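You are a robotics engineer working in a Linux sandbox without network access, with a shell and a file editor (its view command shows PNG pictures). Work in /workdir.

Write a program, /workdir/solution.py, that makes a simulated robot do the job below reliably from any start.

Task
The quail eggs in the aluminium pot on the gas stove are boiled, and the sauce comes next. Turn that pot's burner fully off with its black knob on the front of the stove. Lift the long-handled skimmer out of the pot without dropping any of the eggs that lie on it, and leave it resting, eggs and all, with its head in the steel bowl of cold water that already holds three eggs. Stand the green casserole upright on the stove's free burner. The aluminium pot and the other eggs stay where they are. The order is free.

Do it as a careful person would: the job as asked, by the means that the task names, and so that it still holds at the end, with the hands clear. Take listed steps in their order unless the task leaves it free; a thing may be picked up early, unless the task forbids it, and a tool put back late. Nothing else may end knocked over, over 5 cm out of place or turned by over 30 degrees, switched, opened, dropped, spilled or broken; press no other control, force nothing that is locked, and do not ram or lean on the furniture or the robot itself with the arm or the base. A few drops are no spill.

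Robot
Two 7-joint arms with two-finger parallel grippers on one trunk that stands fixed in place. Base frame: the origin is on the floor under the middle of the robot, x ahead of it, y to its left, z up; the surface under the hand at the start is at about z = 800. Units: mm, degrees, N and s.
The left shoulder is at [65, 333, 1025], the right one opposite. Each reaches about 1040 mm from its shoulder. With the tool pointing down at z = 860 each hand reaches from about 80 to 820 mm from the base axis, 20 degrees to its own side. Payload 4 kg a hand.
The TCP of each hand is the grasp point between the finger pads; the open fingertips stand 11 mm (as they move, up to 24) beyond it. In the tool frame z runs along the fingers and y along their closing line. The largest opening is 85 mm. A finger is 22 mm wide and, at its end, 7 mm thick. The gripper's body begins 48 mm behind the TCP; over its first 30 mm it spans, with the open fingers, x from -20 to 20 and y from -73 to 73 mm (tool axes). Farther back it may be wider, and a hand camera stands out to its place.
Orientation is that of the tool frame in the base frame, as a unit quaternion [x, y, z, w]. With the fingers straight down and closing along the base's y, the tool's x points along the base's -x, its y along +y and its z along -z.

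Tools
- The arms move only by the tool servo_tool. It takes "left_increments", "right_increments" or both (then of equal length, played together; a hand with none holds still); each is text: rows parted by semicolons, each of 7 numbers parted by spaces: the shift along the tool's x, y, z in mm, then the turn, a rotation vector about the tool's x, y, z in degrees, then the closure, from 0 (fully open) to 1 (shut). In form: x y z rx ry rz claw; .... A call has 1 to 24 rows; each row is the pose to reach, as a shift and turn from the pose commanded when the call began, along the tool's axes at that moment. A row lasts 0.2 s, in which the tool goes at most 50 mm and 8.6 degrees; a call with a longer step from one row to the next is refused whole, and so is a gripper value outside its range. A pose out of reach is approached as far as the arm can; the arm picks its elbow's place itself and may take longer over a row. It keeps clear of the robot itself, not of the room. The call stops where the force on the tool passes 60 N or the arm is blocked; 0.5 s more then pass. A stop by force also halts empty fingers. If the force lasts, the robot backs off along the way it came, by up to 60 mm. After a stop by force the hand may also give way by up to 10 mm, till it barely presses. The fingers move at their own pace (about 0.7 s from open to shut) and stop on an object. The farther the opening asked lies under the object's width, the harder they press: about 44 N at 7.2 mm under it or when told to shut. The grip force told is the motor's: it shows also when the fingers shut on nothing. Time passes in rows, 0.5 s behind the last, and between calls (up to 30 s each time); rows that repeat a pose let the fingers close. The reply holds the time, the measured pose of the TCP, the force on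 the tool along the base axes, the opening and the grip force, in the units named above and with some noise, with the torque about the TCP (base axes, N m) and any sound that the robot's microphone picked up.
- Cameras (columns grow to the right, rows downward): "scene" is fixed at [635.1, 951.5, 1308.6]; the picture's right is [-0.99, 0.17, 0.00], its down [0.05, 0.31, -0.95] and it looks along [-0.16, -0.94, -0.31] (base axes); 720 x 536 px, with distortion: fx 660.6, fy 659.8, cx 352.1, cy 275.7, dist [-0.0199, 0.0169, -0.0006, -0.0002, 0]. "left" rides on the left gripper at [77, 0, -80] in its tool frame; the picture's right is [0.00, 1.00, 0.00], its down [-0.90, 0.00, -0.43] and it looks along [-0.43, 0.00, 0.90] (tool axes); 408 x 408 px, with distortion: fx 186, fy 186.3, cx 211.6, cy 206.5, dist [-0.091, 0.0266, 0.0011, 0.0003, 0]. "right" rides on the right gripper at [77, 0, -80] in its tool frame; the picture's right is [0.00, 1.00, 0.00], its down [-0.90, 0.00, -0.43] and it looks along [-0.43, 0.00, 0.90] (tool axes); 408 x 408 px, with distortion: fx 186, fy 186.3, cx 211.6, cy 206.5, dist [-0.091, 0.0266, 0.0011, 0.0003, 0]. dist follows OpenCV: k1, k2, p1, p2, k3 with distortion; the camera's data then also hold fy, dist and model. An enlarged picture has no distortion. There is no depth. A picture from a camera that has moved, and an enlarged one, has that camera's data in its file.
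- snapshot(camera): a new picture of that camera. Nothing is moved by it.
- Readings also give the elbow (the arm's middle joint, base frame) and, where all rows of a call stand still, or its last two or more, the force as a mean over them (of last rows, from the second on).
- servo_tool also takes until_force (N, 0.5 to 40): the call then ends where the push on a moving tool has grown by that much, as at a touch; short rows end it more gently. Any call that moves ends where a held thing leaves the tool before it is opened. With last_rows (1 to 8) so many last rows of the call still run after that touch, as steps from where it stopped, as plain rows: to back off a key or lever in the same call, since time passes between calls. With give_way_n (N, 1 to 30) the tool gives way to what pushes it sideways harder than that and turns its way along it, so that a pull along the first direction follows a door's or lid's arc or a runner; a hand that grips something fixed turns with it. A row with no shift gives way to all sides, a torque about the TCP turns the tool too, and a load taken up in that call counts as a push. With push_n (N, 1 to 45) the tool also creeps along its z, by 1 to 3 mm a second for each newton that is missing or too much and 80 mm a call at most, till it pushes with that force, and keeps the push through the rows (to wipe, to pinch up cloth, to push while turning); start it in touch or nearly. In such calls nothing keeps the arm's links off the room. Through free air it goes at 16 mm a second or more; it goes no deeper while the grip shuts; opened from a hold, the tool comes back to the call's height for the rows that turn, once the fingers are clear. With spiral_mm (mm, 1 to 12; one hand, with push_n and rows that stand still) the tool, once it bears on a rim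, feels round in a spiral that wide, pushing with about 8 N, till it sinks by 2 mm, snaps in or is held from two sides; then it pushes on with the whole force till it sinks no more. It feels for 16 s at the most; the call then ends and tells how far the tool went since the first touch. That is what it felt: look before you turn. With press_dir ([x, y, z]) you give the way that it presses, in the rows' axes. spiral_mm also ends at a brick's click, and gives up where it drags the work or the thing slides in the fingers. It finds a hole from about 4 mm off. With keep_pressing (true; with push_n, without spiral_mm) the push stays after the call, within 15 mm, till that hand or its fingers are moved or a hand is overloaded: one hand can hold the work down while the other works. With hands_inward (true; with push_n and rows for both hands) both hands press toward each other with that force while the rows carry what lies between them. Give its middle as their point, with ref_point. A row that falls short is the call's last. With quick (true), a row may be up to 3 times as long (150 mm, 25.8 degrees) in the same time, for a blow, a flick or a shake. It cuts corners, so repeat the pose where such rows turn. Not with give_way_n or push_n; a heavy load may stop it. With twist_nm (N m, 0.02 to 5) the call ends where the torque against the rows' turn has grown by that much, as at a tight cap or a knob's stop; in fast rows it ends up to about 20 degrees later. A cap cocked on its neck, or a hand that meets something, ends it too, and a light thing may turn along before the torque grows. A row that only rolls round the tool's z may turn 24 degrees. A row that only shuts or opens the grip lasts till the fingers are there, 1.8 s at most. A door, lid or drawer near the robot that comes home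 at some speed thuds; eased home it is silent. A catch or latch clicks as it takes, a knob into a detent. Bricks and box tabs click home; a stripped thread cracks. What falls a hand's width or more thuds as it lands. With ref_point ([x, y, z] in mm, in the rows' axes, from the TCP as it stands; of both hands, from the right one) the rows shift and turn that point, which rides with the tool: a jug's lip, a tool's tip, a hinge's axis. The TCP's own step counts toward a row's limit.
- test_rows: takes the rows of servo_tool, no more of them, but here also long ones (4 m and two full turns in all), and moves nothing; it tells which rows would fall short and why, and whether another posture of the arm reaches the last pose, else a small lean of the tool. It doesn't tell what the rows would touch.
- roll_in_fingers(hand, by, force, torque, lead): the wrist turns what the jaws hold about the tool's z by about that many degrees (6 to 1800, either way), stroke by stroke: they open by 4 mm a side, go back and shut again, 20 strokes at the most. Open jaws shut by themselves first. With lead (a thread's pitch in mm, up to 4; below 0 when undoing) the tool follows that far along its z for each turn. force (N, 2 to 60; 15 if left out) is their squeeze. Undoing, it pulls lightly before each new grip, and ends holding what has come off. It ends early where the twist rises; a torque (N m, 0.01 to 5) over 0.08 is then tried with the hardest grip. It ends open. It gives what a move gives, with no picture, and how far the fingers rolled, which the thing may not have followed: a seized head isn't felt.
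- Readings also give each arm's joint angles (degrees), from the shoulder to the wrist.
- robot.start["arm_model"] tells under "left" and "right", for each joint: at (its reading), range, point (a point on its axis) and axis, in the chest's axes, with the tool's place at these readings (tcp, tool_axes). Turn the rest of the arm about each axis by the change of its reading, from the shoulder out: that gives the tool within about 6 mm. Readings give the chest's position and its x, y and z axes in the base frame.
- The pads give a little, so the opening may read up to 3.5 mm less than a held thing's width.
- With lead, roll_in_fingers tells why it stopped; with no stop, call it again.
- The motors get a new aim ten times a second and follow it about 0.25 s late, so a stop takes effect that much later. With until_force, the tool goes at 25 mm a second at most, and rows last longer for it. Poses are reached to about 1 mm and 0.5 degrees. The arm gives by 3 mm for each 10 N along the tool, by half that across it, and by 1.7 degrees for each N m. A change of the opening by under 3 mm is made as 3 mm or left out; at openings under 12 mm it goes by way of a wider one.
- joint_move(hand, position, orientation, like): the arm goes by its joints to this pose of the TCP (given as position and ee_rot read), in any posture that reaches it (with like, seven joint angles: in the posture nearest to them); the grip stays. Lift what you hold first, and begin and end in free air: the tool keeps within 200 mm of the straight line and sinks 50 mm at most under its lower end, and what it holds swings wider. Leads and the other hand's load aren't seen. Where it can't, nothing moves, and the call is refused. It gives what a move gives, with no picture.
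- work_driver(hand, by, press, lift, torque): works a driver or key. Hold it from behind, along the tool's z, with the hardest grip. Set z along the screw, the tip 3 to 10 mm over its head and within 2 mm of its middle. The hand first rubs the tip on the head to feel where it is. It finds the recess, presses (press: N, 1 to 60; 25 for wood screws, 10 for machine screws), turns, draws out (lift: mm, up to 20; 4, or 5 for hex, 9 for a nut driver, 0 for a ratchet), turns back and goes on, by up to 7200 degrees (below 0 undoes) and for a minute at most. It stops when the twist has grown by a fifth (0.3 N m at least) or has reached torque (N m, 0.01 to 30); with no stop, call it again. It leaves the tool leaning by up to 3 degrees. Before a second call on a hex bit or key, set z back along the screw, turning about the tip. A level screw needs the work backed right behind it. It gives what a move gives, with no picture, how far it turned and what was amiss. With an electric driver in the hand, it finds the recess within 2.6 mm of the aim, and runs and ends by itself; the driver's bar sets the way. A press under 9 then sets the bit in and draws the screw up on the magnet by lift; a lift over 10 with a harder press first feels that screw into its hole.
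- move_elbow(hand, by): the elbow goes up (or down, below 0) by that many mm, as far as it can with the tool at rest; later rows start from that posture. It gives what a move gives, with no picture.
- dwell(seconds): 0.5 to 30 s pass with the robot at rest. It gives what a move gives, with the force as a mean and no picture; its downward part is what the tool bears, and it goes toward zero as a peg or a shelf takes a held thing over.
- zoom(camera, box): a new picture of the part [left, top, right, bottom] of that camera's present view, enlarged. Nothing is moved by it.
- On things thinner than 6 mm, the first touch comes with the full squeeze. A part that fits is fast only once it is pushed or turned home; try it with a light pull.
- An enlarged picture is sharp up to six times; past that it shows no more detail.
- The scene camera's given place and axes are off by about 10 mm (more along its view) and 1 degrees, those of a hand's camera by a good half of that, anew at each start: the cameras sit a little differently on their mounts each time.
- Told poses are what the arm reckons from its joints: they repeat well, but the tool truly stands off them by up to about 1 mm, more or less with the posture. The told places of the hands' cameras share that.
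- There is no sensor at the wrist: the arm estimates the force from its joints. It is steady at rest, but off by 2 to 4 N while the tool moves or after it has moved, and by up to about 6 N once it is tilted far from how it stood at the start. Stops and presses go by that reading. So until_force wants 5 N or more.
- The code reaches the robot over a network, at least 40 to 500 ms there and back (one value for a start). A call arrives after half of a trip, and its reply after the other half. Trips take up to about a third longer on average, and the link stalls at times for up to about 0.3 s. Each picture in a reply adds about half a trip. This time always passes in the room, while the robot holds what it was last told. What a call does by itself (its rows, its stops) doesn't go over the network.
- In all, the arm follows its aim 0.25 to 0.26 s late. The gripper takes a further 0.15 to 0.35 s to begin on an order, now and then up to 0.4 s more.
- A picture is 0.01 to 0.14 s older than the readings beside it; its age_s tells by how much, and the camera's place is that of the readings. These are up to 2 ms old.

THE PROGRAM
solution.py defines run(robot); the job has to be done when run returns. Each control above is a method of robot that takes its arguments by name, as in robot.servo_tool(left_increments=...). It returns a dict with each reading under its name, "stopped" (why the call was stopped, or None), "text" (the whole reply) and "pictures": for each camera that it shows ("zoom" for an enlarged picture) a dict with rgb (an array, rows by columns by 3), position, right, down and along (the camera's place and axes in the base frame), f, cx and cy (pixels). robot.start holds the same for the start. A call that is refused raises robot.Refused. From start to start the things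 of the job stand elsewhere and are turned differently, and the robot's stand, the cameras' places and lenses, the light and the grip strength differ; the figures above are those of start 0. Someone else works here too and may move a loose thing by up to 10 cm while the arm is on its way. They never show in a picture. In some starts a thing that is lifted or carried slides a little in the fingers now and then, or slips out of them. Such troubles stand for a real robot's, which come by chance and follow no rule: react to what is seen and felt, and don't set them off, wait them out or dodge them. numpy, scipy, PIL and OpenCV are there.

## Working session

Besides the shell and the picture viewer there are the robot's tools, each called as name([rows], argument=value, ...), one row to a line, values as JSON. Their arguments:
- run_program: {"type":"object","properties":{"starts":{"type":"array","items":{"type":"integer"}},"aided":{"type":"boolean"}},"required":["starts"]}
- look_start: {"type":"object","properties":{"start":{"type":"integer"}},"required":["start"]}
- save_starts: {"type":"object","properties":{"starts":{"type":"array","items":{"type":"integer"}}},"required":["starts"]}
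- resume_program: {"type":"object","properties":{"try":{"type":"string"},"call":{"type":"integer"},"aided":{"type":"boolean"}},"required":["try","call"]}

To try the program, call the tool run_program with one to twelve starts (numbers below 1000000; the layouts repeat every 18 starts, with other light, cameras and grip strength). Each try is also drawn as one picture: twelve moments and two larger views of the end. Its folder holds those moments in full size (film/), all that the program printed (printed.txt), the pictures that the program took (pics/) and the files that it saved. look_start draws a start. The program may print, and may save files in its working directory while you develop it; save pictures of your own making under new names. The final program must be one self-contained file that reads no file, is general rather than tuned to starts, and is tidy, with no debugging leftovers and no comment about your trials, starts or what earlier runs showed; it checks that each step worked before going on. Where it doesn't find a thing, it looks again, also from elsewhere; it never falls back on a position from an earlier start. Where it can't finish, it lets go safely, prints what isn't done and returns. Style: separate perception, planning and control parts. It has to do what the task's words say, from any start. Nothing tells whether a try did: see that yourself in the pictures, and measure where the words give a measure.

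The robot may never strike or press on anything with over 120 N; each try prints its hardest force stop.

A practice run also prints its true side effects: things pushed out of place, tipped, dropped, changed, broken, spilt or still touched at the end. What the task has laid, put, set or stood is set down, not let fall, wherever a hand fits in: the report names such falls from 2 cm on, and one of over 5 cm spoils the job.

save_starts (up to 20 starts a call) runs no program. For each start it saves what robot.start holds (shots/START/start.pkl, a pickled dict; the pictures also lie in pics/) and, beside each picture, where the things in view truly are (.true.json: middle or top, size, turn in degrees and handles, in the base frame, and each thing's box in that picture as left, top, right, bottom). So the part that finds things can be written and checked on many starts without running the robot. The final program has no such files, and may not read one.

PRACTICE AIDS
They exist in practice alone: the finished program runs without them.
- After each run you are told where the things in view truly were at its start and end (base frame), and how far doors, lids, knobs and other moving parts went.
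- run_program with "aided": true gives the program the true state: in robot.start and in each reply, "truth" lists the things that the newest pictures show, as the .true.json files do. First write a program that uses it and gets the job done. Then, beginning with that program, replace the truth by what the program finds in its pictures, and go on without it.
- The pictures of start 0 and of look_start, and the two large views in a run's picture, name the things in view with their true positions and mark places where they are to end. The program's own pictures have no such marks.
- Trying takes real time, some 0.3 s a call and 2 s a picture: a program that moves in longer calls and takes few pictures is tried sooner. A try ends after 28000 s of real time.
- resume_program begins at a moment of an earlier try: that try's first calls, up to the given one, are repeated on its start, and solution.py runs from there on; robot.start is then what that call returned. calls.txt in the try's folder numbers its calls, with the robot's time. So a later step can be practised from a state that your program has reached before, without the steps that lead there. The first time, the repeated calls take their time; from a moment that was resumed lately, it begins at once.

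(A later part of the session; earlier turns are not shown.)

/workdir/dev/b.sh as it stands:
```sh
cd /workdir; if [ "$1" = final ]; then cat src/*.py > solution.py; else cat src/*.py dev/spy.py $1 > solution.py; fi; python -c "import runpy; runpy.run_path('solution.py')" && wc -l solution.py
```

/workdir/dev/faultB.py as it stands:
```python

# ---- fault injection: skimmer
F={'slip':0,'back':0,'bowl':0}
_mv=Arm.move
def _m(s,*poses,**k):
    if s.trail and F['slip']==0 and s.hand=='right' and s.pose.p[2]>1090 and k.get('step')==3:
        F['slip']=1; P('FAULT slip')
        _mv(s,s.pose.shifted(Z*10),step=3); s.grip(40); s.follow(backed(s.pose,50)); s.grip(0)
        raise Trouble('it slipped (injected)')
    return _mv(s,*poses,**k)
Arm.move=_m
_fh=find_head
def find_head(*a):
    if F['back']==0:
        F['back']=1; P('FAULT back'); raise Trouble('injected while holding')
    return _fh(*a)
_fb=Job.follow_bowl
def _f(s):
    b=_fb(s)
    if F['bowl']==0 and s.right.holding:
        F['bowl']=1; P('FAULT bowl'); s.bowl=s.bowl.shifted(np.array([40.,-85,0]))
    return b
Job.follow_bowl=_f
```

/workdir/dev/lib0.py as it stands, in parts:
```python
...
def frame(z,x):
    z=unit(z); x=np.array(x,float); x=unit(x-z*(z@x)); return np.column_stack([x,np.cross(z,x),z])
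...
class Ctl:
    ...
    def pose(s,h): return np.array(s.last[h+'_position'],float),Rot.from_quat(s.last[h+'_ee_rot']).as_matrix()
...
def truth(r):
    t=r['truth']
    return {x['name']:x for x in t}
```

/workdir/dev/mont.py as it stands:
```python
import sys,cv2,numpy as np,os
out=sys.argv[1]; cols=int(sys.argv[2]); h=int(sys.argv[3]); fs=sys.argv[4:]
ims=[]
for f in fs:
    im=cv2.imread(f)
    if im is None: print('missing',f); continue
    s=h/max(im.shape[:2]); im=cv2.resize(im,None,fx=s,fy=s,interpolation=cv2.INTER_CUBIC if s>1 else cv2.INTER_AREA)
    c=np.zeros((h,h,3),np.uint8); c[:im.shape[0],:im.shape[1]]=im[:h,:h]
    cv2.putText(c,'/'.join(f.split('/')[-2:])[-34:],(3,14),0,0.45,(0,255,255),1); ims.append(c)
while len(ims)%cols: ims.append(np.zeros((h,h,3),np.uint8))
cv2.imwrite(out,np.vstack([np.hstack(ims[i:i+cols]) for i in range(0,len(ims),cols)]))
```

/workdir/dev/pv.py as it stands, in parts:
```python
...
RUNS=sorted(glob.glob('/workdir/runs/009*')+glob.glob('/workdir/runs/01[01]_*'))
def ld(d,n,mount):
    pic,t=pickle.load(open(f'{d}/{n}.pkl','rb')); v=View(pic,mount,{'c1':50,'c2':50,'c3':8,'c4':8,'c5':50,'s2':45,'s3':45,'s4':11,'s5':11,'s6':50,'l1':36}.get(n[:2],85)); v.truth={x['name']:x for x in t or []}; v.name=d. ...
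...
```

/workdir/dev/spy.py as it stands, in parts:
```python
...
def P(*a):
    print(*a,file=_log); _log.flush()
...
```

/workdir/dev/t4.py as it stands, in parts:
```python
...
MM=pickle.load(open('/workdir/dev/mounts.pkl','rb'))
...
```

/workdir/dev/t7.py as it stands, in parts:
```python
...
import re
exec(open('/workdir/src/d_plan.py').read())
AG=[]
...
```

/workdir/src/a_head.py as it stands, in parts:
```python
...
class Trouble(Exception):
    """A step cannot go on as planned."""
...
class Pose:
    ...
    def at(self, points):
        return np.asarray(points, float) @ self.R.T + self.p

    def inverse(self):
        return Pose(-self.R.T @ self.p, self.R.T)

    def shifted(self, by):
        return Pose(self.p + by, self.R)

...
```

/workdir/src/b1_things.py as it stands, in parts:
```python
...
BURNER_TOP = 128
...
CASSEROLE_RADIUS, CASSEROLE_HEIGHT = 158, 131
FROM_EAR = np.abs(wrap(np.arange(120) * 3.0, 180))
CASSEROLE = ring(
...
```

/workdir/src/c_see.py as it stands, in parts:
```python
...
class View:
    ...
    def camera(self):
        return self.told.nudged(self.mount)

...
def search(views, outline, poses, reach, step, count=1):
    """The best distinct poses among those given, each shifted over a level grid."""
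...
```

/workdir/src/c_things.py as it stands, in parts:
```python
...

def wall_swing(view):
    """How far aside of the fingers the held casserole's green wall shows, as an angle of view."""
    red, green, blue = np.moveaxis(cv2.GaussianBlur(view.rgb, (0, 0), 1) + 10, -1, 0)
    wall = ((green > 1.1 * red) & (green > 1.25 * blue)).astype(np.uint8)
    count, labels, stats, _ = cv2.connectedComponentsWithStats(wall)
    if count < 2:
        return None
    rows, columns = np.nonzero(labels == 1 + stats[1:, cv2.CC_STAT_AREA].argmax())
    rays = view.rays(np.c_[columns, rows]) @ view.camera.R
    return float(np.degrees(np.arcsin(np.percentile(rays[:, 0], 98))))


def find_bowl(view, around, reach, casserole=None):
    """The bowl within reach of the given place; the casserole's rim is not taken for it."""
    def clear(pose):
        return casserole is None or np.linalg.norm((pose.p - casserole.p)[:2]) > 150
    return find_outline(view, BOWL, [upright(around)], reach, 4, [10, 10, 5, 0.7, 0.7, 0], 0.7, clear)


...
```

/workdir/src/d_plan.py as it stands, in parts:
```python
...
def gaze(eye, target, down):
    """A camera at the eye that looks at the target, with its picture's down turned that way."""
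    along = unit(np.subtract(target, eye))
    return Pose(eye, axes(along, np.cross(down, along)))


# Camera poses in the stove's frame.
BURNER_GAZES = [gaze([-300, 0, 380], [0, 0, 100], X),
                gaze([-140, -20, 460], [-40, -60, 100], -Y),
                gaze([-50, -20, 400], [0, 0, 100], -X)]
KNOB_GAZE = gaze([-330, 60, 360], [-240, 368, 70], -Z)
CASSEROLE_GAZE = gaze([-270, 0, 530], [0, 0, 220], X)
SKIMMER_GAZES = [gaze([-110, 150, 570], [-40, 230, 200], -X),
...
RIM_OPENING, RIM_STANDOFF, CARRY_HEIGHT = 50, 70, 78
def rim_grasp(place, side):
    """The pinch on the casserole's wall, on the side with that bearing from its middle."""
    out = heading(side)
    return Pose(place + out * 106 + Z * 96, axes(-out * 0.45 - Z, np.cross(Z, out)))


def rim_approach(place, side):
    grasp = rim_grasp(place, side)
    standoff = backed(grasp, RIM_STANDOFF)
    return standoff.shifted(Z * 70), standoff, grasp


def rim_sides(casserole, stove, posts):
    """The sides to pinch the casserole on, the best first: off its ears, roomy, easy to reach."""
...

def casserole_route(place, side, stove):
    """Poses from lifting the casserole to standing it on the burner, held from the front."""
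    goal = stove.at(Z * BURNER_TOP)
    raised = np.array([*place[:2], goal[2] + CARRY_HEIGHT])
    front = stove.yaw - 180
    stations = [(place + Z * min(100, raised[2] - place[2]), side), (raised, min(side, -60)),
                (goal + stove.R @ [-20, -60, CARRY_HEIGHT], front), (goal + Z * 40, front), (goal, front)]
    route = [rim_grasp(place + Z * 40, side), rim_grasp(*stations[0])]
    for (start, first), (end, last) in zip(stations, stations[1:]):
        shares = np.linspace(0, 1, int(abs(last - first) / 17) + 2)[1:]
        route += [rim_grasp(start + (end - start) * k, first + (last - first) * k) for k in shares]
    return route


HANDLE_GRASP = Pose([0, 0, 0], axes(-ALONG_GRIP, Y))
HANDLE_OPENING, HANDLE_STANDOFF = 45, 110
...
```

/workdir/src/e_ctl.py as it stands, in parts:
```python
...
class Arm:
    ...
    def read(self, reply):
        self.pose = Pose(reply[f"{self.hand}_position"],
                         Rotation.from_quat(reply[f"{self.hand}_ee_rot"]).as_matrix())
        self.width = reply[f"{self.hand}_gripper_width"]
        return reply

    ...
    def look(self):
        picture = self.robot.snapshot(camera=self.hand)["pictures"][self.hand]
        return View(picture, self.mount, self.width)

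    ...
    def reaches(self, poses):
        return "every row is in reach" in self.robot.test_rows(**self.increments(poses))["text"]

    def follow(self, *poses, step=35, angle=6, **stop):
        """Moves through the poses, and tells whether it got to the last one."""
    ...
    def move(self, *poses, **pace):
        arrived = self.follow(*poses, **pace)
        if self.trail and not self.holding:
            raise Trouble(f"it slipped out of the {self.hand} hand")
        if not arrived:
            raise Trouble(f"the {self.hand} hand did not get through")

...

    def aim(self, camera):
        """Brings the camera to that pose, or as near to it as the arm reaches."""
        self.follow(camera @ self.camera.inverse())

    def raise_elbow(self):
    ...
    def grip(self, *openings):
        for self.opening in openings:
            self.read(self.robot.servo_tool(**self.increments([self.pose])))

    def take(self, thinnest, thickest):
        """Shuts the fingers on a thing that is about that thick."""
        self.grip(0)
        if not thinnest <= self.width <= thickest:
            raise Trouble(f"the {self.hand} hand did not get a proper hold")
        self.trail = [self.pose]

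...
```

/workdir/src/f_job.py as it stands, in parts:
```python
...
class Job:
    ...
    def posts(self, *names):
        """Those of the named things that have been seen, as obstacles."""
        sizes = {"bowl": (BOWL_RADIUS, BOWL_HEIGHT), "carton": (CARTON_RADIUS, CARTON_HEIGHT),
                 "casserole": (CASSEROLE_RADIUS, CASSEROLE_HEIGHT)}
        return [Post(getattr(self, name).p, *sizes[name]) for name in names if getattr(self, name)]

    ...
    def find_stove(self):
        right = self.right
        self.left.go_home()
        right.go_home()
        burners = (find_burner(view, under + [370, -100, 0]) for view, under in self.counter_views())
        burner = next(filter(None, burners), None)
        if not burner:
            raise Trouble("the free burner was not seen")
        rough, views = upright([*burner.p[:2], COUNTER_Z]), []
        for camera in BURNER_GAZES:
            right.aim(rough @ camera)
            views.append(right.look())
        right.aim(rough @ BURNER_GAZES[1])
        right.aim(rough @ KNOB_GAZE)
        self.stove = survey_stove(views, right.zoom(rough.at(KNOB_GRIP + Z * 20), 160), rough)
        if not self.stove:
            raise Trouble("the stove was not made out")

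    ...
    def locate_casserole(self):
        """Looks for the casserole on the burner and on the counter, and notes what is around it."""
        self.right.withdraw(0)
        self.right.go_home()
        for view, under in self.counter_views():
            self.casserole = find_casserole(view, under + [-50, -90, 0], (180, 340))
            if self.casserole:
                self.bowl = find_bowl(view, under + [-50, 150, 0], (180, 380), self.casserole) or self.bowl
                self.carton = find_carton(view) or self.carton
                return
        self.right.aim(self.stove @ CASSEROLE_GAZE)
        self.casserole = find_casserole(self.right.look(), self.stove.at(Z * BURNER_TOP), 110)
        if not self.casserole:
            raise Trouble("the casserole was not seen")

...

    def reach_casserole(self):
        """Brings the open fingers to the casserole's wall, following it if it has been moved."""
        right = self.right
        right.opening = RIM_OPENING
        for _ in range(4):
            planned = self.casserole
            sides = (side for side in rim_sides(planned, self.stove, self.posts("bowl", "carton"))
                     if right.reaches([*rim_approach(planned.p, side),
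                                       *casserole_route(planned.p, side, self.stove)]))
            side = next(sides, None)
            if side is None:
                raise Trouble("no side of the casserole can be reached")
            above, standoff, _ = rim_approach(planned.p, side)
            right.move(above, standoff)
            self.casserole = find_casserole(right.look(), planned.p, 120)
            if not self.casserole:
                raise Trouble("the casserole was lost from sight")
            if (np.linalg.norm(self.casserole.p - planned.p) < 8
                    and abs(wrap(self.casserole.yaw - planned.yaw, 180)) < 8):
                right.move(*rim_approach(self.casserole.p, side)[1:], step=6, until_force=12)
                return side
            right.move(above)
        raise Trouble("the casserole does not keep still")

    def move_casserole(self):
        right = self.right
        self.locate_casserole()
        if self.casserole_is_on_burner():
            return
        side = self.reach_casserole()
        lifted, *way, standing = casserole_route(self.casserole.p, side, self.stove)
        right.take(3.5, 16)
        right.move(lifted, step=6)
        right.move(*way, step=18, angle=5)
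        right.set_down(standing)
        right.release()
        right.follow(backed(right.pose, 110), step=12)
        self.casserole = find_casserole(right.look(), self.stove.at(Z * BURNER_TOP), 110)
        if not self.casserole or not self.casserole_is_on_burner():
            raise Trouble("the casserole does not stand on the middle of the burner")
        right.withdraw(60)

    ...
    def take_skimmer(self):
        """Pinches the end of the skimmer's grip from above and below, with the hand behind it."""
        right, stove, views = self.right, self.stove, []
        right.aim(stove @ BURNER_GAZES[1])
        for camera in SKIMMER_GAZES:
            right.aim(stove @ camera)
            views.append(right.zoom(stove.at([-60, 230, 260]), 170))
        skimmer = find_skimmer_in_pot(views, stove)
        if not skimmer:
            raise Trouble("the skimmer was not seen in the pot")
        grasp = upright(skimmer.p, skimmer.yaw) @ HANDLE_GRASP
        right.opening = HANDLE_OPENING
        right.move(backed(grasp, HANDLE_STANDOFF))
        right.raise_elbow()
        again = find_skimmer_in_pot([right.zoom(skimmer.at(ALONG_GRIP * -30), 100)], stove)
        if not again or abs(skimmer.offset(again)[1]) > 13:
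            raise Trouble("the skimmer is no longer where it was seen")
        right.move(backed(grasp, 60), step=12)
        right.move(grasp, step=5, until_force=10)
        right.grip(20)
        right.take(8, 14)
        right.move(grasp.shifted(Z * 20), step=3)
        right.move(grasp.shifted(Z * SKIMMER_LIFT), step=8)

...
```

run_program(starts=[14,0], aided=true)

```text
start 14: the program ran to its end; ended at 220 s after 121 calls; force stops 0; side effects: none; picture: runs/019_start14/film.png
truly, at the start (base frame, mm): left burner knob middle [539.0, 250.0, 851.0], turned to 100.0 degrees (shut 0.0, open 160.0); skimmer middle [735.0, 163.0, 1042.0], turned -121.0 degrees; steel bowl middle [314.0, 266.0, 843.0], turned 138.0 degrees; green casserole middle [332.0, -255.0, 865.0], turned 89.0 degrees; right burner top [765.0, -118.0, 928.0], turned -90.0 degrees; right burner knob middle [539.0, -118.0, 851.0], turned to 0.0 degrees (shut 0.0, open 160.0); lid middle [510.0, -350.0, 931.0], turned -100.0 degrees; single cream carton middle [510.0, -350.0, 866.0], turned -100.0 degrees
truly, at the end (base frame, mm): left burner knob middle [539.0, 250.0, 851.0], turned to 100.0 degrees (shut 0.0, open 160.0); skimmer middle [735.0, 164.0, 1041.0], turned -121.0 degrees; steel bowl middle [314.0, 266.0, 843.0], turned 138.0 degrees; green casserole middle [344.0, -256.0, 865.0], turned 90.0 degrees; right burner top [765.0, -118.0, 928.0], turned -90.0 degrees; right burner knob middle [539.0, -118.0, 851.0], turned to 0.0 degrees (shut 0.0, open 160.0); lid middle [510.0, -350.0, 931.0], turned -100.0 degrees; single cream carton middle [510.0, -350.0, 866.0], turned -100.0 degrees; burner cap middle [765.0, -118.0, 908.0], turned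 -90.0 degrees; quail egg middle [758.0, 273.0, 980.0], turned 58.0 degrees; pan support middle [772.0, -128.0, 910.0], turned -54.0 degrees; quail egg middle [777.0, 299.0, 985.0], turned 58.0 degrees
truly, parts that move: left burner knob turns from 0 (shut) to 160 (open) degrees: 100 at the start, 100 to 100 on the way, 100 at the end; right burner knob turns from 0 (shut) to 160 (open) degrees: 0 at the start, 0 to 0 on the way, 0 at the end; top counter unit drawer slides from 0 (shut) to 475 (open) mm: 0 at the start, 0 to 0 on the way, 0 at the end
Done: turning the burner off.
Done: standing the casserole on the free burner.
Done: laying the skimmer in the bowl.

start 0: the program ran to its end; ended at 234 s after 121 calls; force stops 0; side effects: none; picture: runs/019_start0/film.png
truly, at the start (base frame, mm): left burner knob middle [539.0, 200.0, 851.0], turned to 100.0 degrees (shut 0.0, open 160.0); skimmer middle [735.0, 113.0, 1042.0], turned -121.0 degrees; steel bowl middle [412.0, 269.0, 843.0], turned -97.0 degrees; green casserole middle [352.0, -67.0, 865.0], turned -110.0 degrees; right burner top [765.0, -168.0, 928.0], turned -90.0 degrees; right burner knob middle [539.0, -168.0, 851.0], turned to 0.0 degrees (shut 0.0, open 160.0); lid middle [510.0, -400.0, 931.0], turned -100.0 degrees; single cream carton middle [510.0, -400.0, 866.0], turned -100.0 degrees
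truly, at the end (base frame, mm): left burner knob middle [539.0, 200.0, 851.0], turned to 100.0 degrees (shut 0.0, open 160.0); skimmer middle [735.0, 114.0, 1041.0], turned -121.0 degrees; steel bowl middle [412.0, 269.0, 843.0], turned -97.0 degrees; green casserole middle [357.0, -68.0, 865.0], turned -110.0 degrees; right burner top [765.0, -168.0, 928.0], turned -90.0 degrees; right burner knob middle [539.0, -168.0, 851.0], turned to 0.0 degrees (shut 0.0, open 160.0); lid middle [510.0, -400.0, 931.0], turned -100.0 degrees
truly, parts that move: left burner knob turns from 0 (shut) to 160 (open) degrees: 100 at the start, 100 to 100 on the way, 100 at the end; right burner knob turns from 0 (shut) to 160 (open) degrees: 0 at the start, 0 to 0 on the way, 0 at the end
Done: turning the burner off.
Done: standing the casserole on the free burner.
Done: laying the skimmer in the bowl.
```

```bash
cd /workdir; for d in runs/019_*; do echo $d; python - $d <<'EOF'
import sys,re
t=None
for l in open(sys.argv[1]+'/dbg.txt'):
    if '# green' in l: t=l.split('casserole')[1].strip()
    if ' servo r' in l: w=re.search(r'F .*? w [\d.]+ \d+',l).group(0)
    if 'snapshot' in l: n=l.split()[0]
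    if 'SHALLOW' in l or 'survey' in l: print(l.strip())
    if 'wall_swing' in l: print('  ',n,l.split()[2],t,w)
EOF
done; fs=""; for k in $(grep -B3 wall_swing runs/019_start14/dbg.txt | grep snapshot | cut -d' ' -f1); do fs="$fs runs/019_start14/$(printf p%03d.jpg $k)"; done; python dev/mont.py dev/m.jpg 6 230 $fs
```

```text
runs/019_start0
> survey_stove P([766.6, -167.5, 800.5] y-0 t0) [0.96, 0.91, 0.91] 0.5s
SHALLOW 0
   28 9.5 [[352.0, -65.0, 870.0], -110.0, 3] F [0.9, 0.6, -1.8] w 5.7 43
   30 2.9 [[352.0, -66.0, 913.0], -110.0, 4] F [-0.3, 0.7, -6.5] w 5.7 43
   32 2.6 [[352.0, -66.0, 970.0], -110.0, 3] F [-1.2, -0.4, -5.6] w 5.7 43
SHALLOW 7
   54 10.4 [[351.0, -65.0, 866.0], -110.0, 1] F [-2.3, 0.9, 0.3] w 5.7 43
   56 8.1 [[356.0, -66.0, 888.0], -110.0, 9] F [-0.9, 0.9, -7.8] w 8.4 44
   58 8.0 [[355.0, -66.0, 949.0], -110.0, 9] F [0.7, -1.0, -7.6] w 8.4 44
SHALLOW 14
   80 11.2 [[351.0, -65.0, 865.0], -110.0, 0] F [-2.6, 1.9, 3.0] w 5.2 42
   82 8.7 [[360.0, -67.0, 886.0], -110.0, 10] F [0.9, 0.8, -8.7] w 6.3 44
   84 8.6 [[356.0, -67.0, 950.0], -110.0, 9] F [-0.1, 0.8, -9.2] w 6.3 44
SHALLOW 21
   106 11.4 [[351.0, -65.0, 865.0], -110.0, 0] F [-2.2, 1.9, 4.0] w 5.2 42
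   108 9.5 [[362.0, -68.0, 883.0], -110.0, 12] F [-0.6, 1.4, -6.0] w 4.0 41
   110 9.2 [[357.0, -68.0, 951.0], -110.0, 8] F [-0.7, 1.0, -6.2] w 4.0 41
runs/019_start14
> survey_stove P([764.8, -117.8, 800.6] y0 t0) [0.96, 0.91, 0.91] 0.5s
SHALLOW 0
   28 3.2 [[333.0, -256.0, 867.0], 90.0, 1] F [2.4, 1.2, 1.5] w 6.3 35
   30 2.3 [[334.0, -256.0, 908.0], 90.0, 2] F [-0.3, 0.0, -7.0] w 6.3 35
   32 2.6 [[334.0, -257.0, 966.0], 90.0, 1] F [0.9, 0.3, -7.8] w 6.3 35
SHALLOW 7
   54 3.8 [[333.0, -257.0, 866.0], 90.0, 1] F [-2.9, 0.1, 0.6] w 5.7 34
   56 6.9 [[341.0, -257.0, 887.0], 90.0, 10] F [0.2, -0.4, -7.7] w 8.4 34
   58 6.8 [[339.0, -256.0, 948.0], 90.0, 10] F [0.1, 0.0, -7.2] w 8.4 34
SHALLOW 14
   80 5.3 [[334.0, -256.0, 865.0], 90.0, 0] F [-1.6, -0.3, 5.0] w 5.1 33
   82 7.4 [[343.0, -257.0, 884.0], 90.0, 11] F [0.9, 0.0, -7.0] w 6.3 35
   84 7.2 [[341.0, -256.0, 950.0], 90.0, 9] F [1.0, 0.6, -6.9] w 6.3 35
SHALLOW 21
   106 4.7 [[334.0, -257.0, 865.0], 90.0, 0] F [-1.8, 0.3, 4.4] w 5.1 34
   108 8.9 [[347.0, -257.0, 880.0], 90.0, 14] F [-0.6, -0.3, -5.2] w 4.8 32
   110 10.9 [[349.0, -258.0, 936.0], 90.0, 16] F [-0.2, 0.4, -6.4] w 6.3 35
```

View /workdir/dev/m.jpg

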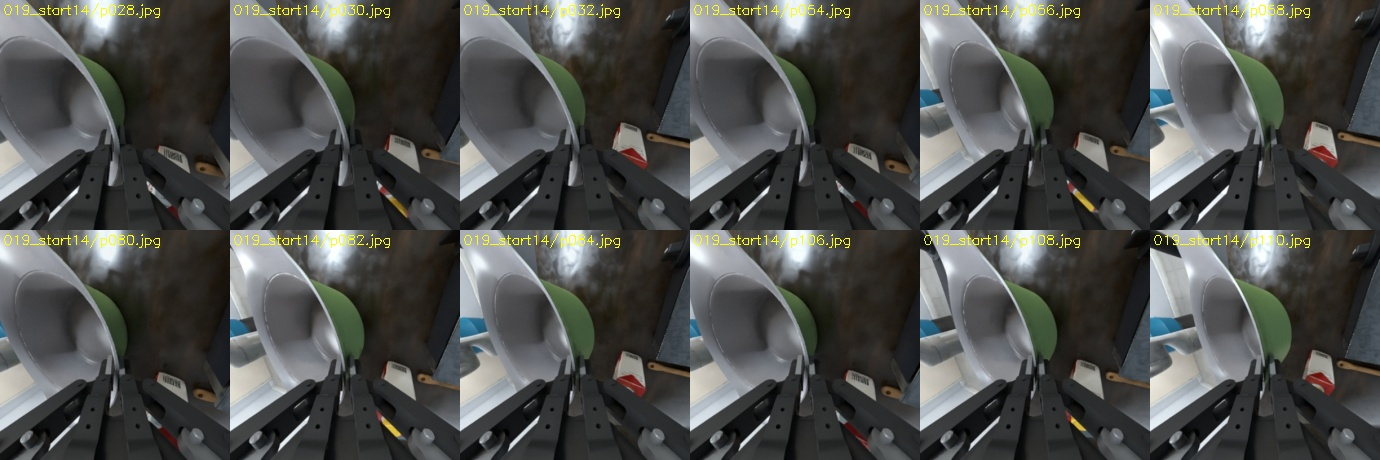

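```bash
cd /workdir; python - <<'EOF'
s=open('src/c_things.py').read()
a=s.index('def wall_swing'); b=s.index('def find_bowl')
s=s[:a]+'''def wall_swing(view):
    """How far aside of the fingers the held casserole's green wall shows, as an angle of view."""
    red, green, blue = np.moveaxis(cv2.GaussianBlur(view.rgb, (0, 0), 1) + 20, -1, 0)
    greenness = green / np.maximum(red, blue)
    wall = greenness > 0.35 + 0.65 * np.percentile(greenness, 99.5)
    _, labels, stats, _ = cv2.connectedComponentsWithStats(wall.astype(np.uint8))
    if not wall.any():
        return 0.0
    rows, columns = np.nonzero(labels == 1 + stats[1:, cv2.CC_STAT_AREA].argmax())
    rays = view.rays(np.c_[columns, rows]) @ view.camera.R
    return float(np.degrees(np.arcsin(np.percentile(rays[:, 0], 98))))


'''+s[b:]
open('src/c_things.py','w').write(s)
EOF
cat > dev/t12.py <<'EOF'
__name__='x'; exec(open('/workdir/dev/t4.py').read())
for d in RUNS:
    print(d[-7:],*['t%d:%.1f'%(ld(d,n,MM[d]).truth['green casserole']['tilt'],wall_swing(ld(d,n,MM[d]))) for n in('c3','c4') if os.path.exists(f'{d}/{n}.pkl')],end=' | ')
for d in glob.glob('/workdir/runs/019_*'):
    print(); print(d[-7:],*['%.1f'%wall_swing(ld(d,'p%03d'%n,np.zeros(6))) for n in(28,30,32,54,56,58,80,82,84,106,108,110)])
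EOF
python dev/t12.py
```

```text
_start0 t6:2.3 t6:2.6 | _start1 t7:0.7 t6:0.7 | _start2 t7:6.5 t7:6.9 | _start3 t8:7.2 | start10 t8:6.6 t8:7.1 | _start5 t7:8.6 t8:8.7 | _start6 t6:2.6 t6:3.2 | _start7 t8:8.0 t8:8.4 | _start8 t2:4.4 t0:3.8 | _start9 t7:3.5 t7:3.8 | start11 t4:3.0 t5:2.6 | start12 t8:8.1 t8:8.1 | start13 t7:3.2 t7:3.5 | start14 t2:2.9 t1:3.5 | start15 t7:5.1 t8:5.3 | start16 t8:7.2 t8:7.8 | start17 t7:6.2 t8:6.5 | start18 t8:7.5 t8:8.1 | start21 t7:8.0 t8:8.3 | start22 t9:8.7 t10:9.3 | 
start14 2.3 2.0 2.0 2.6 6.5 6.3 3.5 6.9 6.8 3.5 8.4 10.5

_start0 2.6 2.3 2.3 3.8 7.7 7.7 4.7 8.3 8.1 5.0 9.0 8.7
```

```bash
cd /workdir; python - <<'EOF'
def sub(f,a,b):
    s=open(f).read(); assert s.count(a)==1,(f,a,s.count(a)); open(f,'w').write(s.replace(a,b))
s=open('src/d_plan.py').read()
a=s.index('def casserole_route'); b=s.index('HANDLE_GRASP =')
s=s[:a]+'''def rim_path(*stations):
    """Grasp poses that take the casserole from the first (place, side) through the others."""
    path = []
    for (start, first), (end, last) in zip(stations, stations[1:]):
        shares = np.linspace(0, 1, int(abs(last - first) / 17) + 2)[1:]
        path += [rim_grasp(start + (end - start) * k, first + (last - first) * k) for k in shares]
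    return path


def casserole_route(place, side, stove):
    """Two legs: up to the carrying height, and on to stand on the burner, held from the front."""
    goal, front = stove.at(Z * BURNER_TOP), stove.yaw - 180
    rise = goal[2] + CARRY_HEIGHT - place[2]
    raised = (place + Z * rise, min(side, -60))
    return (rim_path((place, side), (place + Z * 40, side), (place + Z * min(100, rise), side), raised),
            rim_path(raised, (goal + stove.R @ [-20, -60, CARRY_HEIGHT], front),
                     (goal + Z * 40, front), (goal, front)))


'''+s[b:]
open('src/d_plan.py','w').write(s)
sub('src/f_job.py','''            sides = (side for side in rim_sides(planned, self.stove, self.posts("bowl", "carton"))
                     if right.reaches([*rim_approach(planned.p, side),
                                       *casserole_route(planned.p, side, self.stove)]))
            side = next(sides, None)
            if side is None:
                raise Trouble("no side of the casserole can be reached")
''','''            side = self.choose_side()
''')
sub('src/f_job.py','''    def reach_casserole(self):
''','''    def choose_side(self):
        """The best side of the casserole from which the arm can carry it all the way."""
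        place = self.casserole.p
        for side in rim_sides(self.casserole, self.stove, self.posts("bowl", "carton")):
            up, across = casserole_route(place, side, self.stove)
            if self.right.reaches([*rim_approach(place, side), *up, *across]):
                return side
        raise Trouble("no side of the casserole can be reached")

    def reach_casserole(self):
''')
sub('src/f_job.py','''        lifted, *way, standing = casserole_route(self.casserole.p, side, self.stove)
        right.take(3.5, 16)
        right.move(lifted, step=6)
        right.move(*way, step=18, angle=5)
''','''        (lifted, *up), (*across, standing) = casserole_route(self.casserole.p, side, self.stove)
        right.take(3.5, 16)
        right.move(lifted, step=6)
        right.move(*up, step=18, angle=5)
        if wall_swing(right.look()) > MOST_SWING:
            raise Trouble("the casserole has slid in the fingers")
        right.move(*across, step=18, angle=5)
''')
sub('src/b1_things.py','''FROM_EAR = ''','''MOST_SWING = 13.5  # of its wall in the holding hand's picture; it then hangs some 20 degrees askew
FROM_EAR = ''')
EOF
cat > dev/faultA.py <<'EOF'

# ---- fault injection: casserole
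F={'slip':0,'off':0}
_mv=Arm.move
def _m(s,*poses,**k):
    if s.trail and F['slip']==0 and s.hand=='right':
        F['slip']=1; P('FAULT slide')
        up=s.pose.shifted(Z*27)
        _mv(s,up,step=6); s.grip(25); s.grip(0)
    return _mv(s,*poses,**k)
Arm.move=_m
_sd=Arm.set_down
def _d(s,pose):
    if F['off']==0 and pose.p[2]>1000:
        F['off']=1; P('FAULT off'); pose=pose.shifted(np.array([-15.,28,0])); s.follow(pose.shifted(Z*40),step=8)
    return _sd(s,pose)
Arm.set_down=_d
EOF
cat dev/faultA.py > dev/faultAB.py; sed 's/\bF\b/G/g; s/_mv/_mv2/g; s/_m\b/_m2/g; s/_f\b/_f2/g' dev/faultB.py >> dev/faultAB.py;  sh dev/b.sh dev/faultAB.py
```

```text
1189 solution.py
```

run_program(starts=[14,3,2], aided=true)

```text
start 14: the program ran to its end; ended at 535 s after 297 calls; force stops 0; side effects: none; picture: runs/020_start14/film.png
truly, at the start (base frame, mm): left burner knob middle [539.0, 250.0, 851.0], turned to 100.0 degrees (shut 0.0, open 160.0); skimmer middle [735.0, 163.0, 1042.0], turned -121.0 degrees; steel bowl middle [314.0, 266.0, 843.0], turned 138.0 degrees; green casserole middle [332.0, -255.0, 865.0], turned 89.0 degrees; right burner top [765.0, -118.0, 928.0], turned -90.0 degrees; right burner knob middle [539.0, -118.0, 851.0], turned to 0.0 degrees (shut 0.0, open 160.0); lid middle [510.0, -350.0, 931.0], turned -100.0 degrees; single cream carton middle [510.0, -350.0, 866.0], turned -100.0 degrees
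truly, at the end (base frame, mm): left burner knob middle [539.0, 250.0, 851.0], turned to 0.0 degrees (shut 0.0, open 160.0); skimmer middle [330.0, 165.0, 898.0], turned -86.0 degrees; steel bowl middle [314.0, 266.0, 843.0], turned 138.0 degrees; green casserole middle [758.0, -88.0, 993.0], turned -90.0 degrees; quail egg middle [340.0, 311.0, 854.0], turned -2.0 degrees; right burner knob middle [539.0, -118.0, 851.0], turned to 0.0 degrees (shut 0.0, open 160.0); quail egg middle [311.0, 315.0, 854.0], turned 69.0 degrees; quail egg middle [286.0, 305.0, 860.0], turned 86.0 degrees; quail egg middle [346.0, 287.0, 847.0], turned 156.0 degrees; quail egg middle [306.0, 286.0, 848.0], turned -13.0 degrees; lid middle [510.0, -350.0, 931.0], turned -100.0 degrees; quail egg middle [280.0, 274.0, 855.0], turned 92.0 degrees; quail egg middle [332.0, 261.0, 844.0], turned -106.0 degrees; quail egg middle [304.0, 260.0, 846.0], turned 149.0 degrees
truly, parts that move: left burner knob turns from 0 (shut) to 160 (open) degrees: 100 at the start, 0 to 100 on the way, 0 at the end; right burner knob turns from 0 (shut) to 160 (open) degrees: 0 at the start, 0 to 0 on the way, 0 at the end; top counter unit drawer slides from 0 (shut) to 475 (open) mm: 0 at the start, 0 to 0 on the way, 0 at the end
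Done: turning the burner off.
trouble: the casserole does not stand on the middle of the burner
trouble: no side of the casserole can be reached
trouble: no side of the casserole can be reached
trouble: no side of the casserole can be reached
trouble: no side of the casserole can be reached
Not done: standing the casserole on the free burner (no side of the casserole can be reached).
trouble: it slipped (injected)
trouble: injected while holding
Done: laying the skimmer in the bowl.

start 3: the program ran to its end; ended at 525 s after 296 calls; force stops 0; side effects: none; picture: runs/020_start3/film.png
truly, at the start (base frame, mm): left burner knob middle [539.0, 250.0, 851.0], turned to 100.0 degrees (shut 0.0, open 160.0); skimmer middle [735.0, 163.0, 1042.0], turned -121.0 degrees; steel bowl middle [374.0, 371.0, 843.0], turned 180.0 degrees; green casserole middle [339.0, -126.0, 865.0], turned -83.0 degrees; right burner top [765.0, -118.0, 928.0], turned -90.0 degrees; right burner knob middle [539.0, -118.0, 851.0], turned to 0.0 degrees (shut 0.0, open 160.0); lid middle [510.0, -350.0, 931.0], turned -100.0 degrees; single cream carton middle [510.0, -350.0, 866.0], turned -100.0 degrees; quail egg middle [758.0, 272.0, 981.0], turned 59.0 degrees; aluminium pot middle [765.0, 250.0, 984.0], turned -90.0 degrees
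truly, at the end (base frame, mm): left burner knob middle [539.0, 250.0, 851.0], turned to 0.0 degrees (shut 0.0, open 160.0); skimmer middle [379.0, 268.0, 897.0], turned -89.0 degrees; steel bowl middle [374.0, 371.0, 843.0], turned 180.0 degrees; green casserole middle [756.0, -94.0, 993.0], turned 90.0 degrees; quail egg middle [399.0, 417.0, 861.0], turned -4.0 degrees; quail egg middle [371.0, 421.0, 859.0], turned 78.0 degrees; quail egg middle [344.0, 413.0, 863.0], turned 57.0 degrees; quail egg middle [406.0, 393.0, 854.0], turned 147.0 degrees; quail egg middle [371.0, 392.0, 850.0], turned -20.0 degrees; quail egg middle [340.0, 382.0, 856.0], turned 88.0 degrees; quail egg middle [392.0, 367.0, 848.0], turned -118.0 degrees; quail egg middle [363.0, 367.0, 847.0], turned 145.0 degrees; right burner knob middle [539.0, -118.0, 851.0], turned to 0.0 degrees (shut 0.0, open 160.0)
truly, parts that move: left burner knob turns from 0 (shut) to 160 (open) degrees: 100 at the start, -0 to 100 on the way, 0 at the end; right burner knob turns from 0 (shut) to 160 (open) degrees: 0 at the start, 0 to 0 on the way, 0 at the end; top counter unit drawer slides from 0 (shut) to 475 (open) mm: 0 at the start, 0 to 0 on the way, 0 at the end; second counter unit drawer slides from 0 (shut) to 475 (open) mm: 0 at the start, 0 to 0 on the way, 0 at the end
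Done: turning the burner off.
trouble: the casserole does not stand on the middle of the burner
trouble: no side of the casserole can be reached
trouble: no side of the casserole can be reached
trouble: no side of the casserole can be reached
trouble: no side of the casserole can be reached
Not done: standing the casserole on the free burner (no side of the casserole can be reached).
trouble: it slipped (injected)
trouble: injected while holding
Done: laying the skimmer in the bowl.

start 2: the program ran to its end; ended at 516 s after 297 calls; force stops 0; side effects: none; picture: runs/020_start2/film.png
truly, at the start (base frame, mm): left burner knob middle [589.0, 150.0, 851.0], turned to 100.0 degrees (shut 0.0, open 160.0); skimmer middle [785.0, 63.0, 1042.0], turned -121.0 degrees; steel bowl middle [403.0, 271.0, 843.0], turned -93.0 degrees; green casserole middle [382.0, -185.0, 865.0], turned -3.0 degrees; right burner top [815.0, -218.0, 928.0], turned -90.0 degrees; right burner knob middle [589.0, -218.0, 851.0], turned to 0.0 degrees (shut 0.0, open 160.0); quail egg middle [808.0, 172.0, 981.0], turned 59.0 degrees; aluminium pot middle [815.0, 150.0, 984.0], turned -90.0 degrees; quail egg middle [827.0, 198.0, 985.0], turned 59.0 degrees; quail egg middle [822.0, 146.0, 975.0], turned 122.0 degrees; quail egg middle [837.0, 171.0, 975.0], turned -60.0 degrees
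truly, at the end (base frame, mm): left burner knob middle [589.0, 150.0, 851.0], turned to 0.0 degrees (shut 0.0, open 160.0); skimmer middle [402.0, 167.0, 897.0], turned -90.0 degrees; steel bowl middle [403.0, 271.0, 843.0], turned -93.0 degrees; green casserole middle [801.0, -192.0, 993.0], turned 90.0 degrees; quail egg middle [401.0, 320.0, 855.0], turned 78.0 degrees; quail egg middle [430.0, 312.0, 858.0], turned -6.0 degrees; quail egg middle [375.0, 311.0, 856.0], turned 66.0 degrees; quail egg middle [435.0, 287.0, 853.0], turned 150.0 degrees; quail egg middle [398.0, 290.0, 847.0], turned -28.0 degrees; quail egg middle [366.0, 280.0, 851.0], turned 88.0 degrees; quail egg middle [420.0, 263.0, 847.0], turned -125.0 degrees; quail egg middle [391.0, 266.0, 844.0], turned 149.0 degrees; right burner knob middle [589.0, -218.0, 851.0], turned to 0.0 degrees (shut 0.0, open 160.0)
truly, parts that move: left burner knob turns from 0 (shut) to 160 (open) degrees: 100 at the start, -0 to 100 on the way, 0 at the end; right burner knob turns from 0 (shut) to 160 (open) degrees: 0 at the start, 0 to 0 on the way, 0 at the end
Done: turning the burner off.
trouble: it slipped out of the right hand
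trouble: the casserole does not stand on the middle of the burner
trouble: no side of the casserole can be reached
trouble: no side of the casserole can be reached
trouble: no side of the casserole can be reached
Not done: standing the casserole on the free burner (no side of the casserole can be reached).
trouble: it slipped (injected)
trouble: injected while holding
Done: laying the skimmer in the bowl.
```

```bash
cd /workdir; grep -v "TEXT" runs/020_start3/dbg.txt | sed -n '/FAULT slide/,/no side/p' | grep -E "^ +>|TROUB|FAULT|snapshot|zoom|test_rows|# green|servo r" | cut -c1-200 | awk 'NR<14 || NR>38' | head -70
```

```text
FAULT slide
42 servo r t 82.3 [446.5, -117.4, 923.5] F [-2.1, 1.1, -7.8] w 10.9 32 J [29, 41, 10, 75, -12, 88, 78]  
      # green casserole [[345.0, -123.0, 876.0], -85.0, 9]
43 servo r t 83.5 [446.4, -117.6, 923.3] F [1.7, 0.4, -1.3] w 26.0 1 J [29, 41, 10, 75, -13, 88, 78]  
      # green casserole [[346.0, -123.0, 868.0], -85.0, 2]
44 servo r t 85.0 [446.3, -117.8, 922.6] F [0.2, -0.1, 0.2] w 4.4 29 J [29, 41, 10, 75, -13, 88, 78]  
      # green casserole [[337.0, -124.0, 869.0], -85.0, 3]
45 servo r t 86.3 [445.3, -117.8, 937.2] F [-1.6, -2.3, -4.8] w 4.8 30 J [29, 40, 10, 75, -12, 89, 78]  
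      # green casserole [[339.0, -123.0, 875.0], -85.0, 8]
46 servo r t 91.0 [393.8, -219.7, 1102.0] F [-0.1, -0.6, -7.5] w 6.5 32 J [19, 13, 25, 88, -25, 96, 37]  
      # green casserole [[345.0, -130.0, 1031.0], -150.0, 13]
47 snapshot {'camera': 'right'}
   > wall_swing 9.7 [] 0.0s
68 servo r t 137.9 [420.1, -60.2, 1179.7] F [-0.7, -0.5, 1.8] w 84.8 0 J [33, 20, -7, 57, 3, 103, 141]  
70 servo r t 139.7 [420.1, -60.2, 1179.7] F [-0.9, -0.7, 2.0] w 84.8 0 J [33, 20, -7, 57, 3, 103, 141]  
71 servo r t 140.6 [420.1, -60.2, 1179.6] F [-0.9, -0.6, 2.4] w 84.8 0 J [32, 20, -7, 58, 2, 102, 142]  
72 snapshot {'camera': 'right'}
   > find_casserole None [0.49, 0.49, 0.49] 5.6s
73 servo r t 148.2 [419.9, -230.0, 1181.9] F [-1.5, 2.1, -2.1] w 84.8 0 J [14, 9, -2, 72, 1, 100, 164]  
74 snapshot {'camera': 'right'}
   > find_casserole None [0.54, 0.4, 0.39] 4.7s
75 servo r t 156.5 [420.7, 70.2, 1181.5] F [-0.6, 0.3, -0.1] w 84.8 0 J [45, 37, -11, 29, 7, 114, 130]  
76 snapshot {'camera': 'right'}
   > find_casserole None [0.57, 0.57, 0.53] 5.1s
77 servo r t 165.2 [574.5, -102.0, 1263.6] F [-0.1, -0.1, 2.4] w 84.8 0 J [28, 38, 8, 12, 1, 118, 158]  
78 snapshot {'camera': 'right'}
   > find_casserole P([756.2, -95.1, 929.8] y89 t0) [0.89, 0.89, 0.5] 1.1s
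   > rim_sides [-180, -185, -175, -190, -170, -165] [] 0.0s
79 test_rows right hand would fall short: row 1, 2, 3, 4, 5, 6, 7, 8, 9 (row 1: joint 6, 7 at its end (1 is at the shoulder); short by 58.0 mm 
80 test_rows right hand would fall short: row 1, 2, 3, 4, 5, 6, 7, 8, 9 (row 1: joint 6, 7 at its end (1 is at the shoulder); short by 57.0 mm 
81 test_rows right hand would fall short: row 1, 2, 3, 4, 5, 6, 7, 8, 9 (row 1: joint 6, 7 at its end (1 is at the shoulder); short by 60.0 mm 
82 test_rows right hand would fall short: row 1, 2, 3, 4, 5, 6, 7, 8, 9 (row 1: joint 6, 7 at its end (1 is at the shoulder); short by 55.0 mm 
83 test_rows right hand would fall short: row 1, 2, 3, 4, 5, 6, 7, 8, 9 (row 1: joint 6, 7 at its end (1 is at the shoulder); short by 63.0 mm 
84 test_rows right hand would fall short: row 1, 2, 3, 4, 5, 6, 7, 8, 9 (row 1: joint 6, 7 at its end (1 is at the shoulder); short by 67.0 mm 
85 test_rows right hand would fall short: row 1, 2, 3, 4, 5, 6, 7, 8, 9, 10 (row 1: joint 6, 7 at its end (1 is at the shoulder); short by 72.0
86 test_rows right hand would fall short: row 1, 2, 3, 4, 5, 6, 7, 8, 9, 10 (row 1: joint 6, 7 at its end (1 is at the shoulder); short by 79.0
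87 test_rows right hand would fall short: row 1, 2, 3, 4, 5, 6, 7, 8, 9, 10 (row 1: joint 6, 7 at its end (1 is at the shoulder); short by 84.0
88 test_rows right hand would fall short: row 1, 2, 3, 4, 5, 6, 7, 8, 9, 10, 11 (row 1: joint 6, 7 at its end (1 is at the shoulder); short by 
89 test_rows right hand would fall short: row 1, 2, 3, 4, 5, 6, 7, 8, 9, 10, 11 (row 1: joint 6, 7 at its end (1 is at the shoulder); short by 
!! TROUBLE no side of the casserole can be reached
```

```bash
cd /workdir; python - <<'EOF'
def sub(f,a,b):
    s=open(f).read(); assert s.count(a)==1,(f,a,s.count(a)); open(f,'w').write(s.replace(a,b))
sub('src/d_plan.py','''# Camera poses in the stove's frame.
BURNER_GAZES = [gaze([-300, 0, 380], [0, 0, 100], X),
                gaze([-140, -20, 460], [-40, -60, 100], -Y),
                gaze([-50, -20, 400], [0, 0, 100], -X)]
''','''# Camera poses in the stove's frame. The wrist gets from down = X to down = -X by way of HALF_ROLLED.
HALF_ROLLED = gaze([-140, -20, 460], [-40, -60, 100], -Y)
BURNER_GAZES = [gaze([-300, 0, 380], [0, 0, 100], X), HALF_ROLLED,
                gaze([-50, -20, 400], [0, 0, 100], -X)]
''')
sub('src/d_plan.py','gaze([-270, 0, 530], [0, 0, 220], X)','gaze([-110, 0, 560], [-50, 0, 260], -X)')
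sub('src/e_ctl.py','''    def aim(self, camera):
        """Brings the camera to that pose, or as near to it as the arm reaches."""
        self.follow(camera @ self.camera.inverse())
''','''    def aim(self, *cameras):
        """Brings the camera to each of these poses in turn, or as near as the arm reaches."""
        for camera in cameras:
            self.follow(camera @ self.camera.inverse())
''')
sub('src/f_job.py','''        right.aim(rough @ BURNER_GAZES[1])
        right.aim(rough @ KNOB_GAZE)
''','''        right.aim(rough @ HALF_ROLLED, rough @ KNOB_GAZE)
''')
sub('src/f_job.py','self.right.aim(self.stove @ CASSEROLE_GAZE)','self.right.aim(self.stove @ HALF_ROLLED, self.stove @ CASSEROLE_GAZE)')
sub('src/f_job.py','right.aim(stove @ BURNER_GAZES[1])','right.aim(stove @ HALF_ROLLED)')
EOF
sed -i 's/Z\*27/Z*31/' dev/faultA.py; sh dev/b.sh dev/faultA.py
```

```text
1166 solution.py
```

run_program(starts=[14,2], aided=true)

```text
start 14: the program ran to its end; ended at 355 s after 168 calls; force stops 0; side effects: none; picture: runs/021_start14/film.png
truly, at the start (base frame, mm): left burner knob middle [539.0, 250.0, 851.0], turned to 100.0 degrees (shut 0.0, open 160.0); skimmer middle [735.0, 163.0, 1042.0], turned -121.0 degrees; steel bowl middle [314.0, 266.0, 843.0], turned 138.0 degrees; green casserole middle [332.0, -255.0, 865.0], turned 89.0 degrees; right burner top [765.0, -118.0, 928.0], turned -90.0 degrees; right burner knob middle [539.0, -118.0, 851.0], turned to 0.0 degrees (shut 0.0, open 160.0); lid middle [510.0, -350.0, 931.0], turned -100.0 degrees; single cream carton middle [510.0, -350.0, 866.0], turned -100.0 degrees
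truly, at the end (base frame, mm): left burner knob middle [539.0, 250.0, 851.0], turned to 0.0 degrees (shut 0.0, open 160.0); skimmer middle [328.0, 164.0, 898.0], turned -83.0 degrees; steel bowl middle [314.0, 266.0, 843.0], turned 138.0 degrees; green casserole middle [767.0, -118.0, 993.0], turned -119.0 degrees; quail egg middle [334.0, 311.0, 856.0], turned -4.0 degrees; right burner knob middle [539.0, -118.0, 851.0], turned to 0.0 degrees (shut 0.0, open 160.0); quail egg middle [305.0, 316.0, 856.0], turned 76.0 degrees; quail egg middle [344.0, 287.0, 851.0], turned 148.0 degrees; quail egg middle [280.0, 304.0, 862.0], turned 83.0 degrees; quail egg middle [302.0, 286.0, 850.0], turned -17.0 degrees; lid middle [510.0, -350.0, 931.0], turned -100.0 degrees; quail egg middle [333.0, 260.0, 847.0], turned -122.0 degrees; quail egg middle [277.0, 273.0, 855.0], turned 95.0 degrees; quail egg middle [303.0, 261.0, 846.0], turned 159.0 degrees
truly, parts that move: left burner knob turns from 0 (shut) to 160 (open) degrees: 100 at the start, -0 to 100 on the way, 0 at the end; right burner knob turns from 0 (shut) to 160 (open) degrees: 0 at the start, 0 to 0 on the way, 0 at the end; top counter unit drawer slides from 0 (shut) to 475 (open) mm: 0 at the start, 0 to 0 on the way, 0 at the end
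Done: turning the burner off.
trouble: the casserole has slid in the fingers
trouble: the casserole does not stand on the middle of the burner
Done: standing the casserole on the free burner.
Done: laying the skimmer in the bowl.

start 2: the program ran to its end; ended at 317 s after 156 calls; force stops 0; side effects: none; picture: runs/021_start2/film.png
truly, at the start (base frame, mm): left burner knob middle [589.0, 150.0, 851.0], turned to 100.0 degrees (shut 0.0, open 160.0); skimmer middle [785.0, 63.0, 1042.0], turned -121.0 degrees; steel bowl middle [403.0, 271.0, 843.0], turned -93.0 degrees; green casserole middle [382.0, -185.0, 865.0], turned -3.0 degrees; right burner top [815.0, -218.0, 928.0], turned -90.0 degrees; right burner knob middle [589.0, -218.0, 851.0], turned to 0.0 degrees (shut 0.0, open 160.0); quail egg middle [808.0, 172.0, 981.0], turned 59.0 degrees; aluminium pot middle [815.0, 150.0, 984.0], turned -90.0 degrees; quail egg middle [827.0, 198.0, 985.0], turned 59.0 degrees; quail egg middle [822.0, 146.0, 975.0], turned 122.0 degrees; quail egg middle [837.0, 171.0, 975.0], turned -60.0 degrees
truly, at the end (base frame, mm): left burner knob middle [589.0, 150.0, 851.0], turned to 0.0 degrees (shut 0.0, open 160.0); skimmer middle [405.0, 168.0, 897.0], turned -87.0 degrees; steel bowl middle [403.0, 271.0, 843.0], turned -93.0 degrees; green casserole middle [815.0, -218.0, 993.0], turned -90.0 degrees; quail egg middle [427.0, 315.0, 858.0], turned -5.0 degrees; quail egg middle [398.0, 321.0, 856.0], turned 79.0 degrees; quail egg middle [372.0, 312.0, 857.0], turned 80.0 degrees; quail egg middle [435.0, 291.0, 854.0], turned 140.0 degrees; quail egg middle [397.0, 291.0, 847.0], turned -27.0 degrees; quail egg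 middle [367.0, 281.0, 851.0], turned 89.0 degrees; quail egg middle [422.0, 264.0, 848.0], turned -124.0 degrees; quail egg middle [392.0, 266.0, 844.0], turned 152.0 degrees; right burner knob middle [590.0, -218.0, 851.0], turned to 0.0 degrees (shut 0.0, open 160.0)
truly, parts that move: left burner knob turns from 0 (shut) to 160 (open) degrees: 100 at the start, -0 to 100 on the way, 0 at the end; right burner knob turns from 0 (shut) to 160 (open) degrees: 0 at the start, 0 to 0 on the way, 0 at the end
Done: turning the burner off.
trouble: it slipped out of the right hand
trouble: the casserole does not stand on the middle of the burner
Done: standing the casserole on the free burner.
Done: laying the skimmer in the bowl.
```

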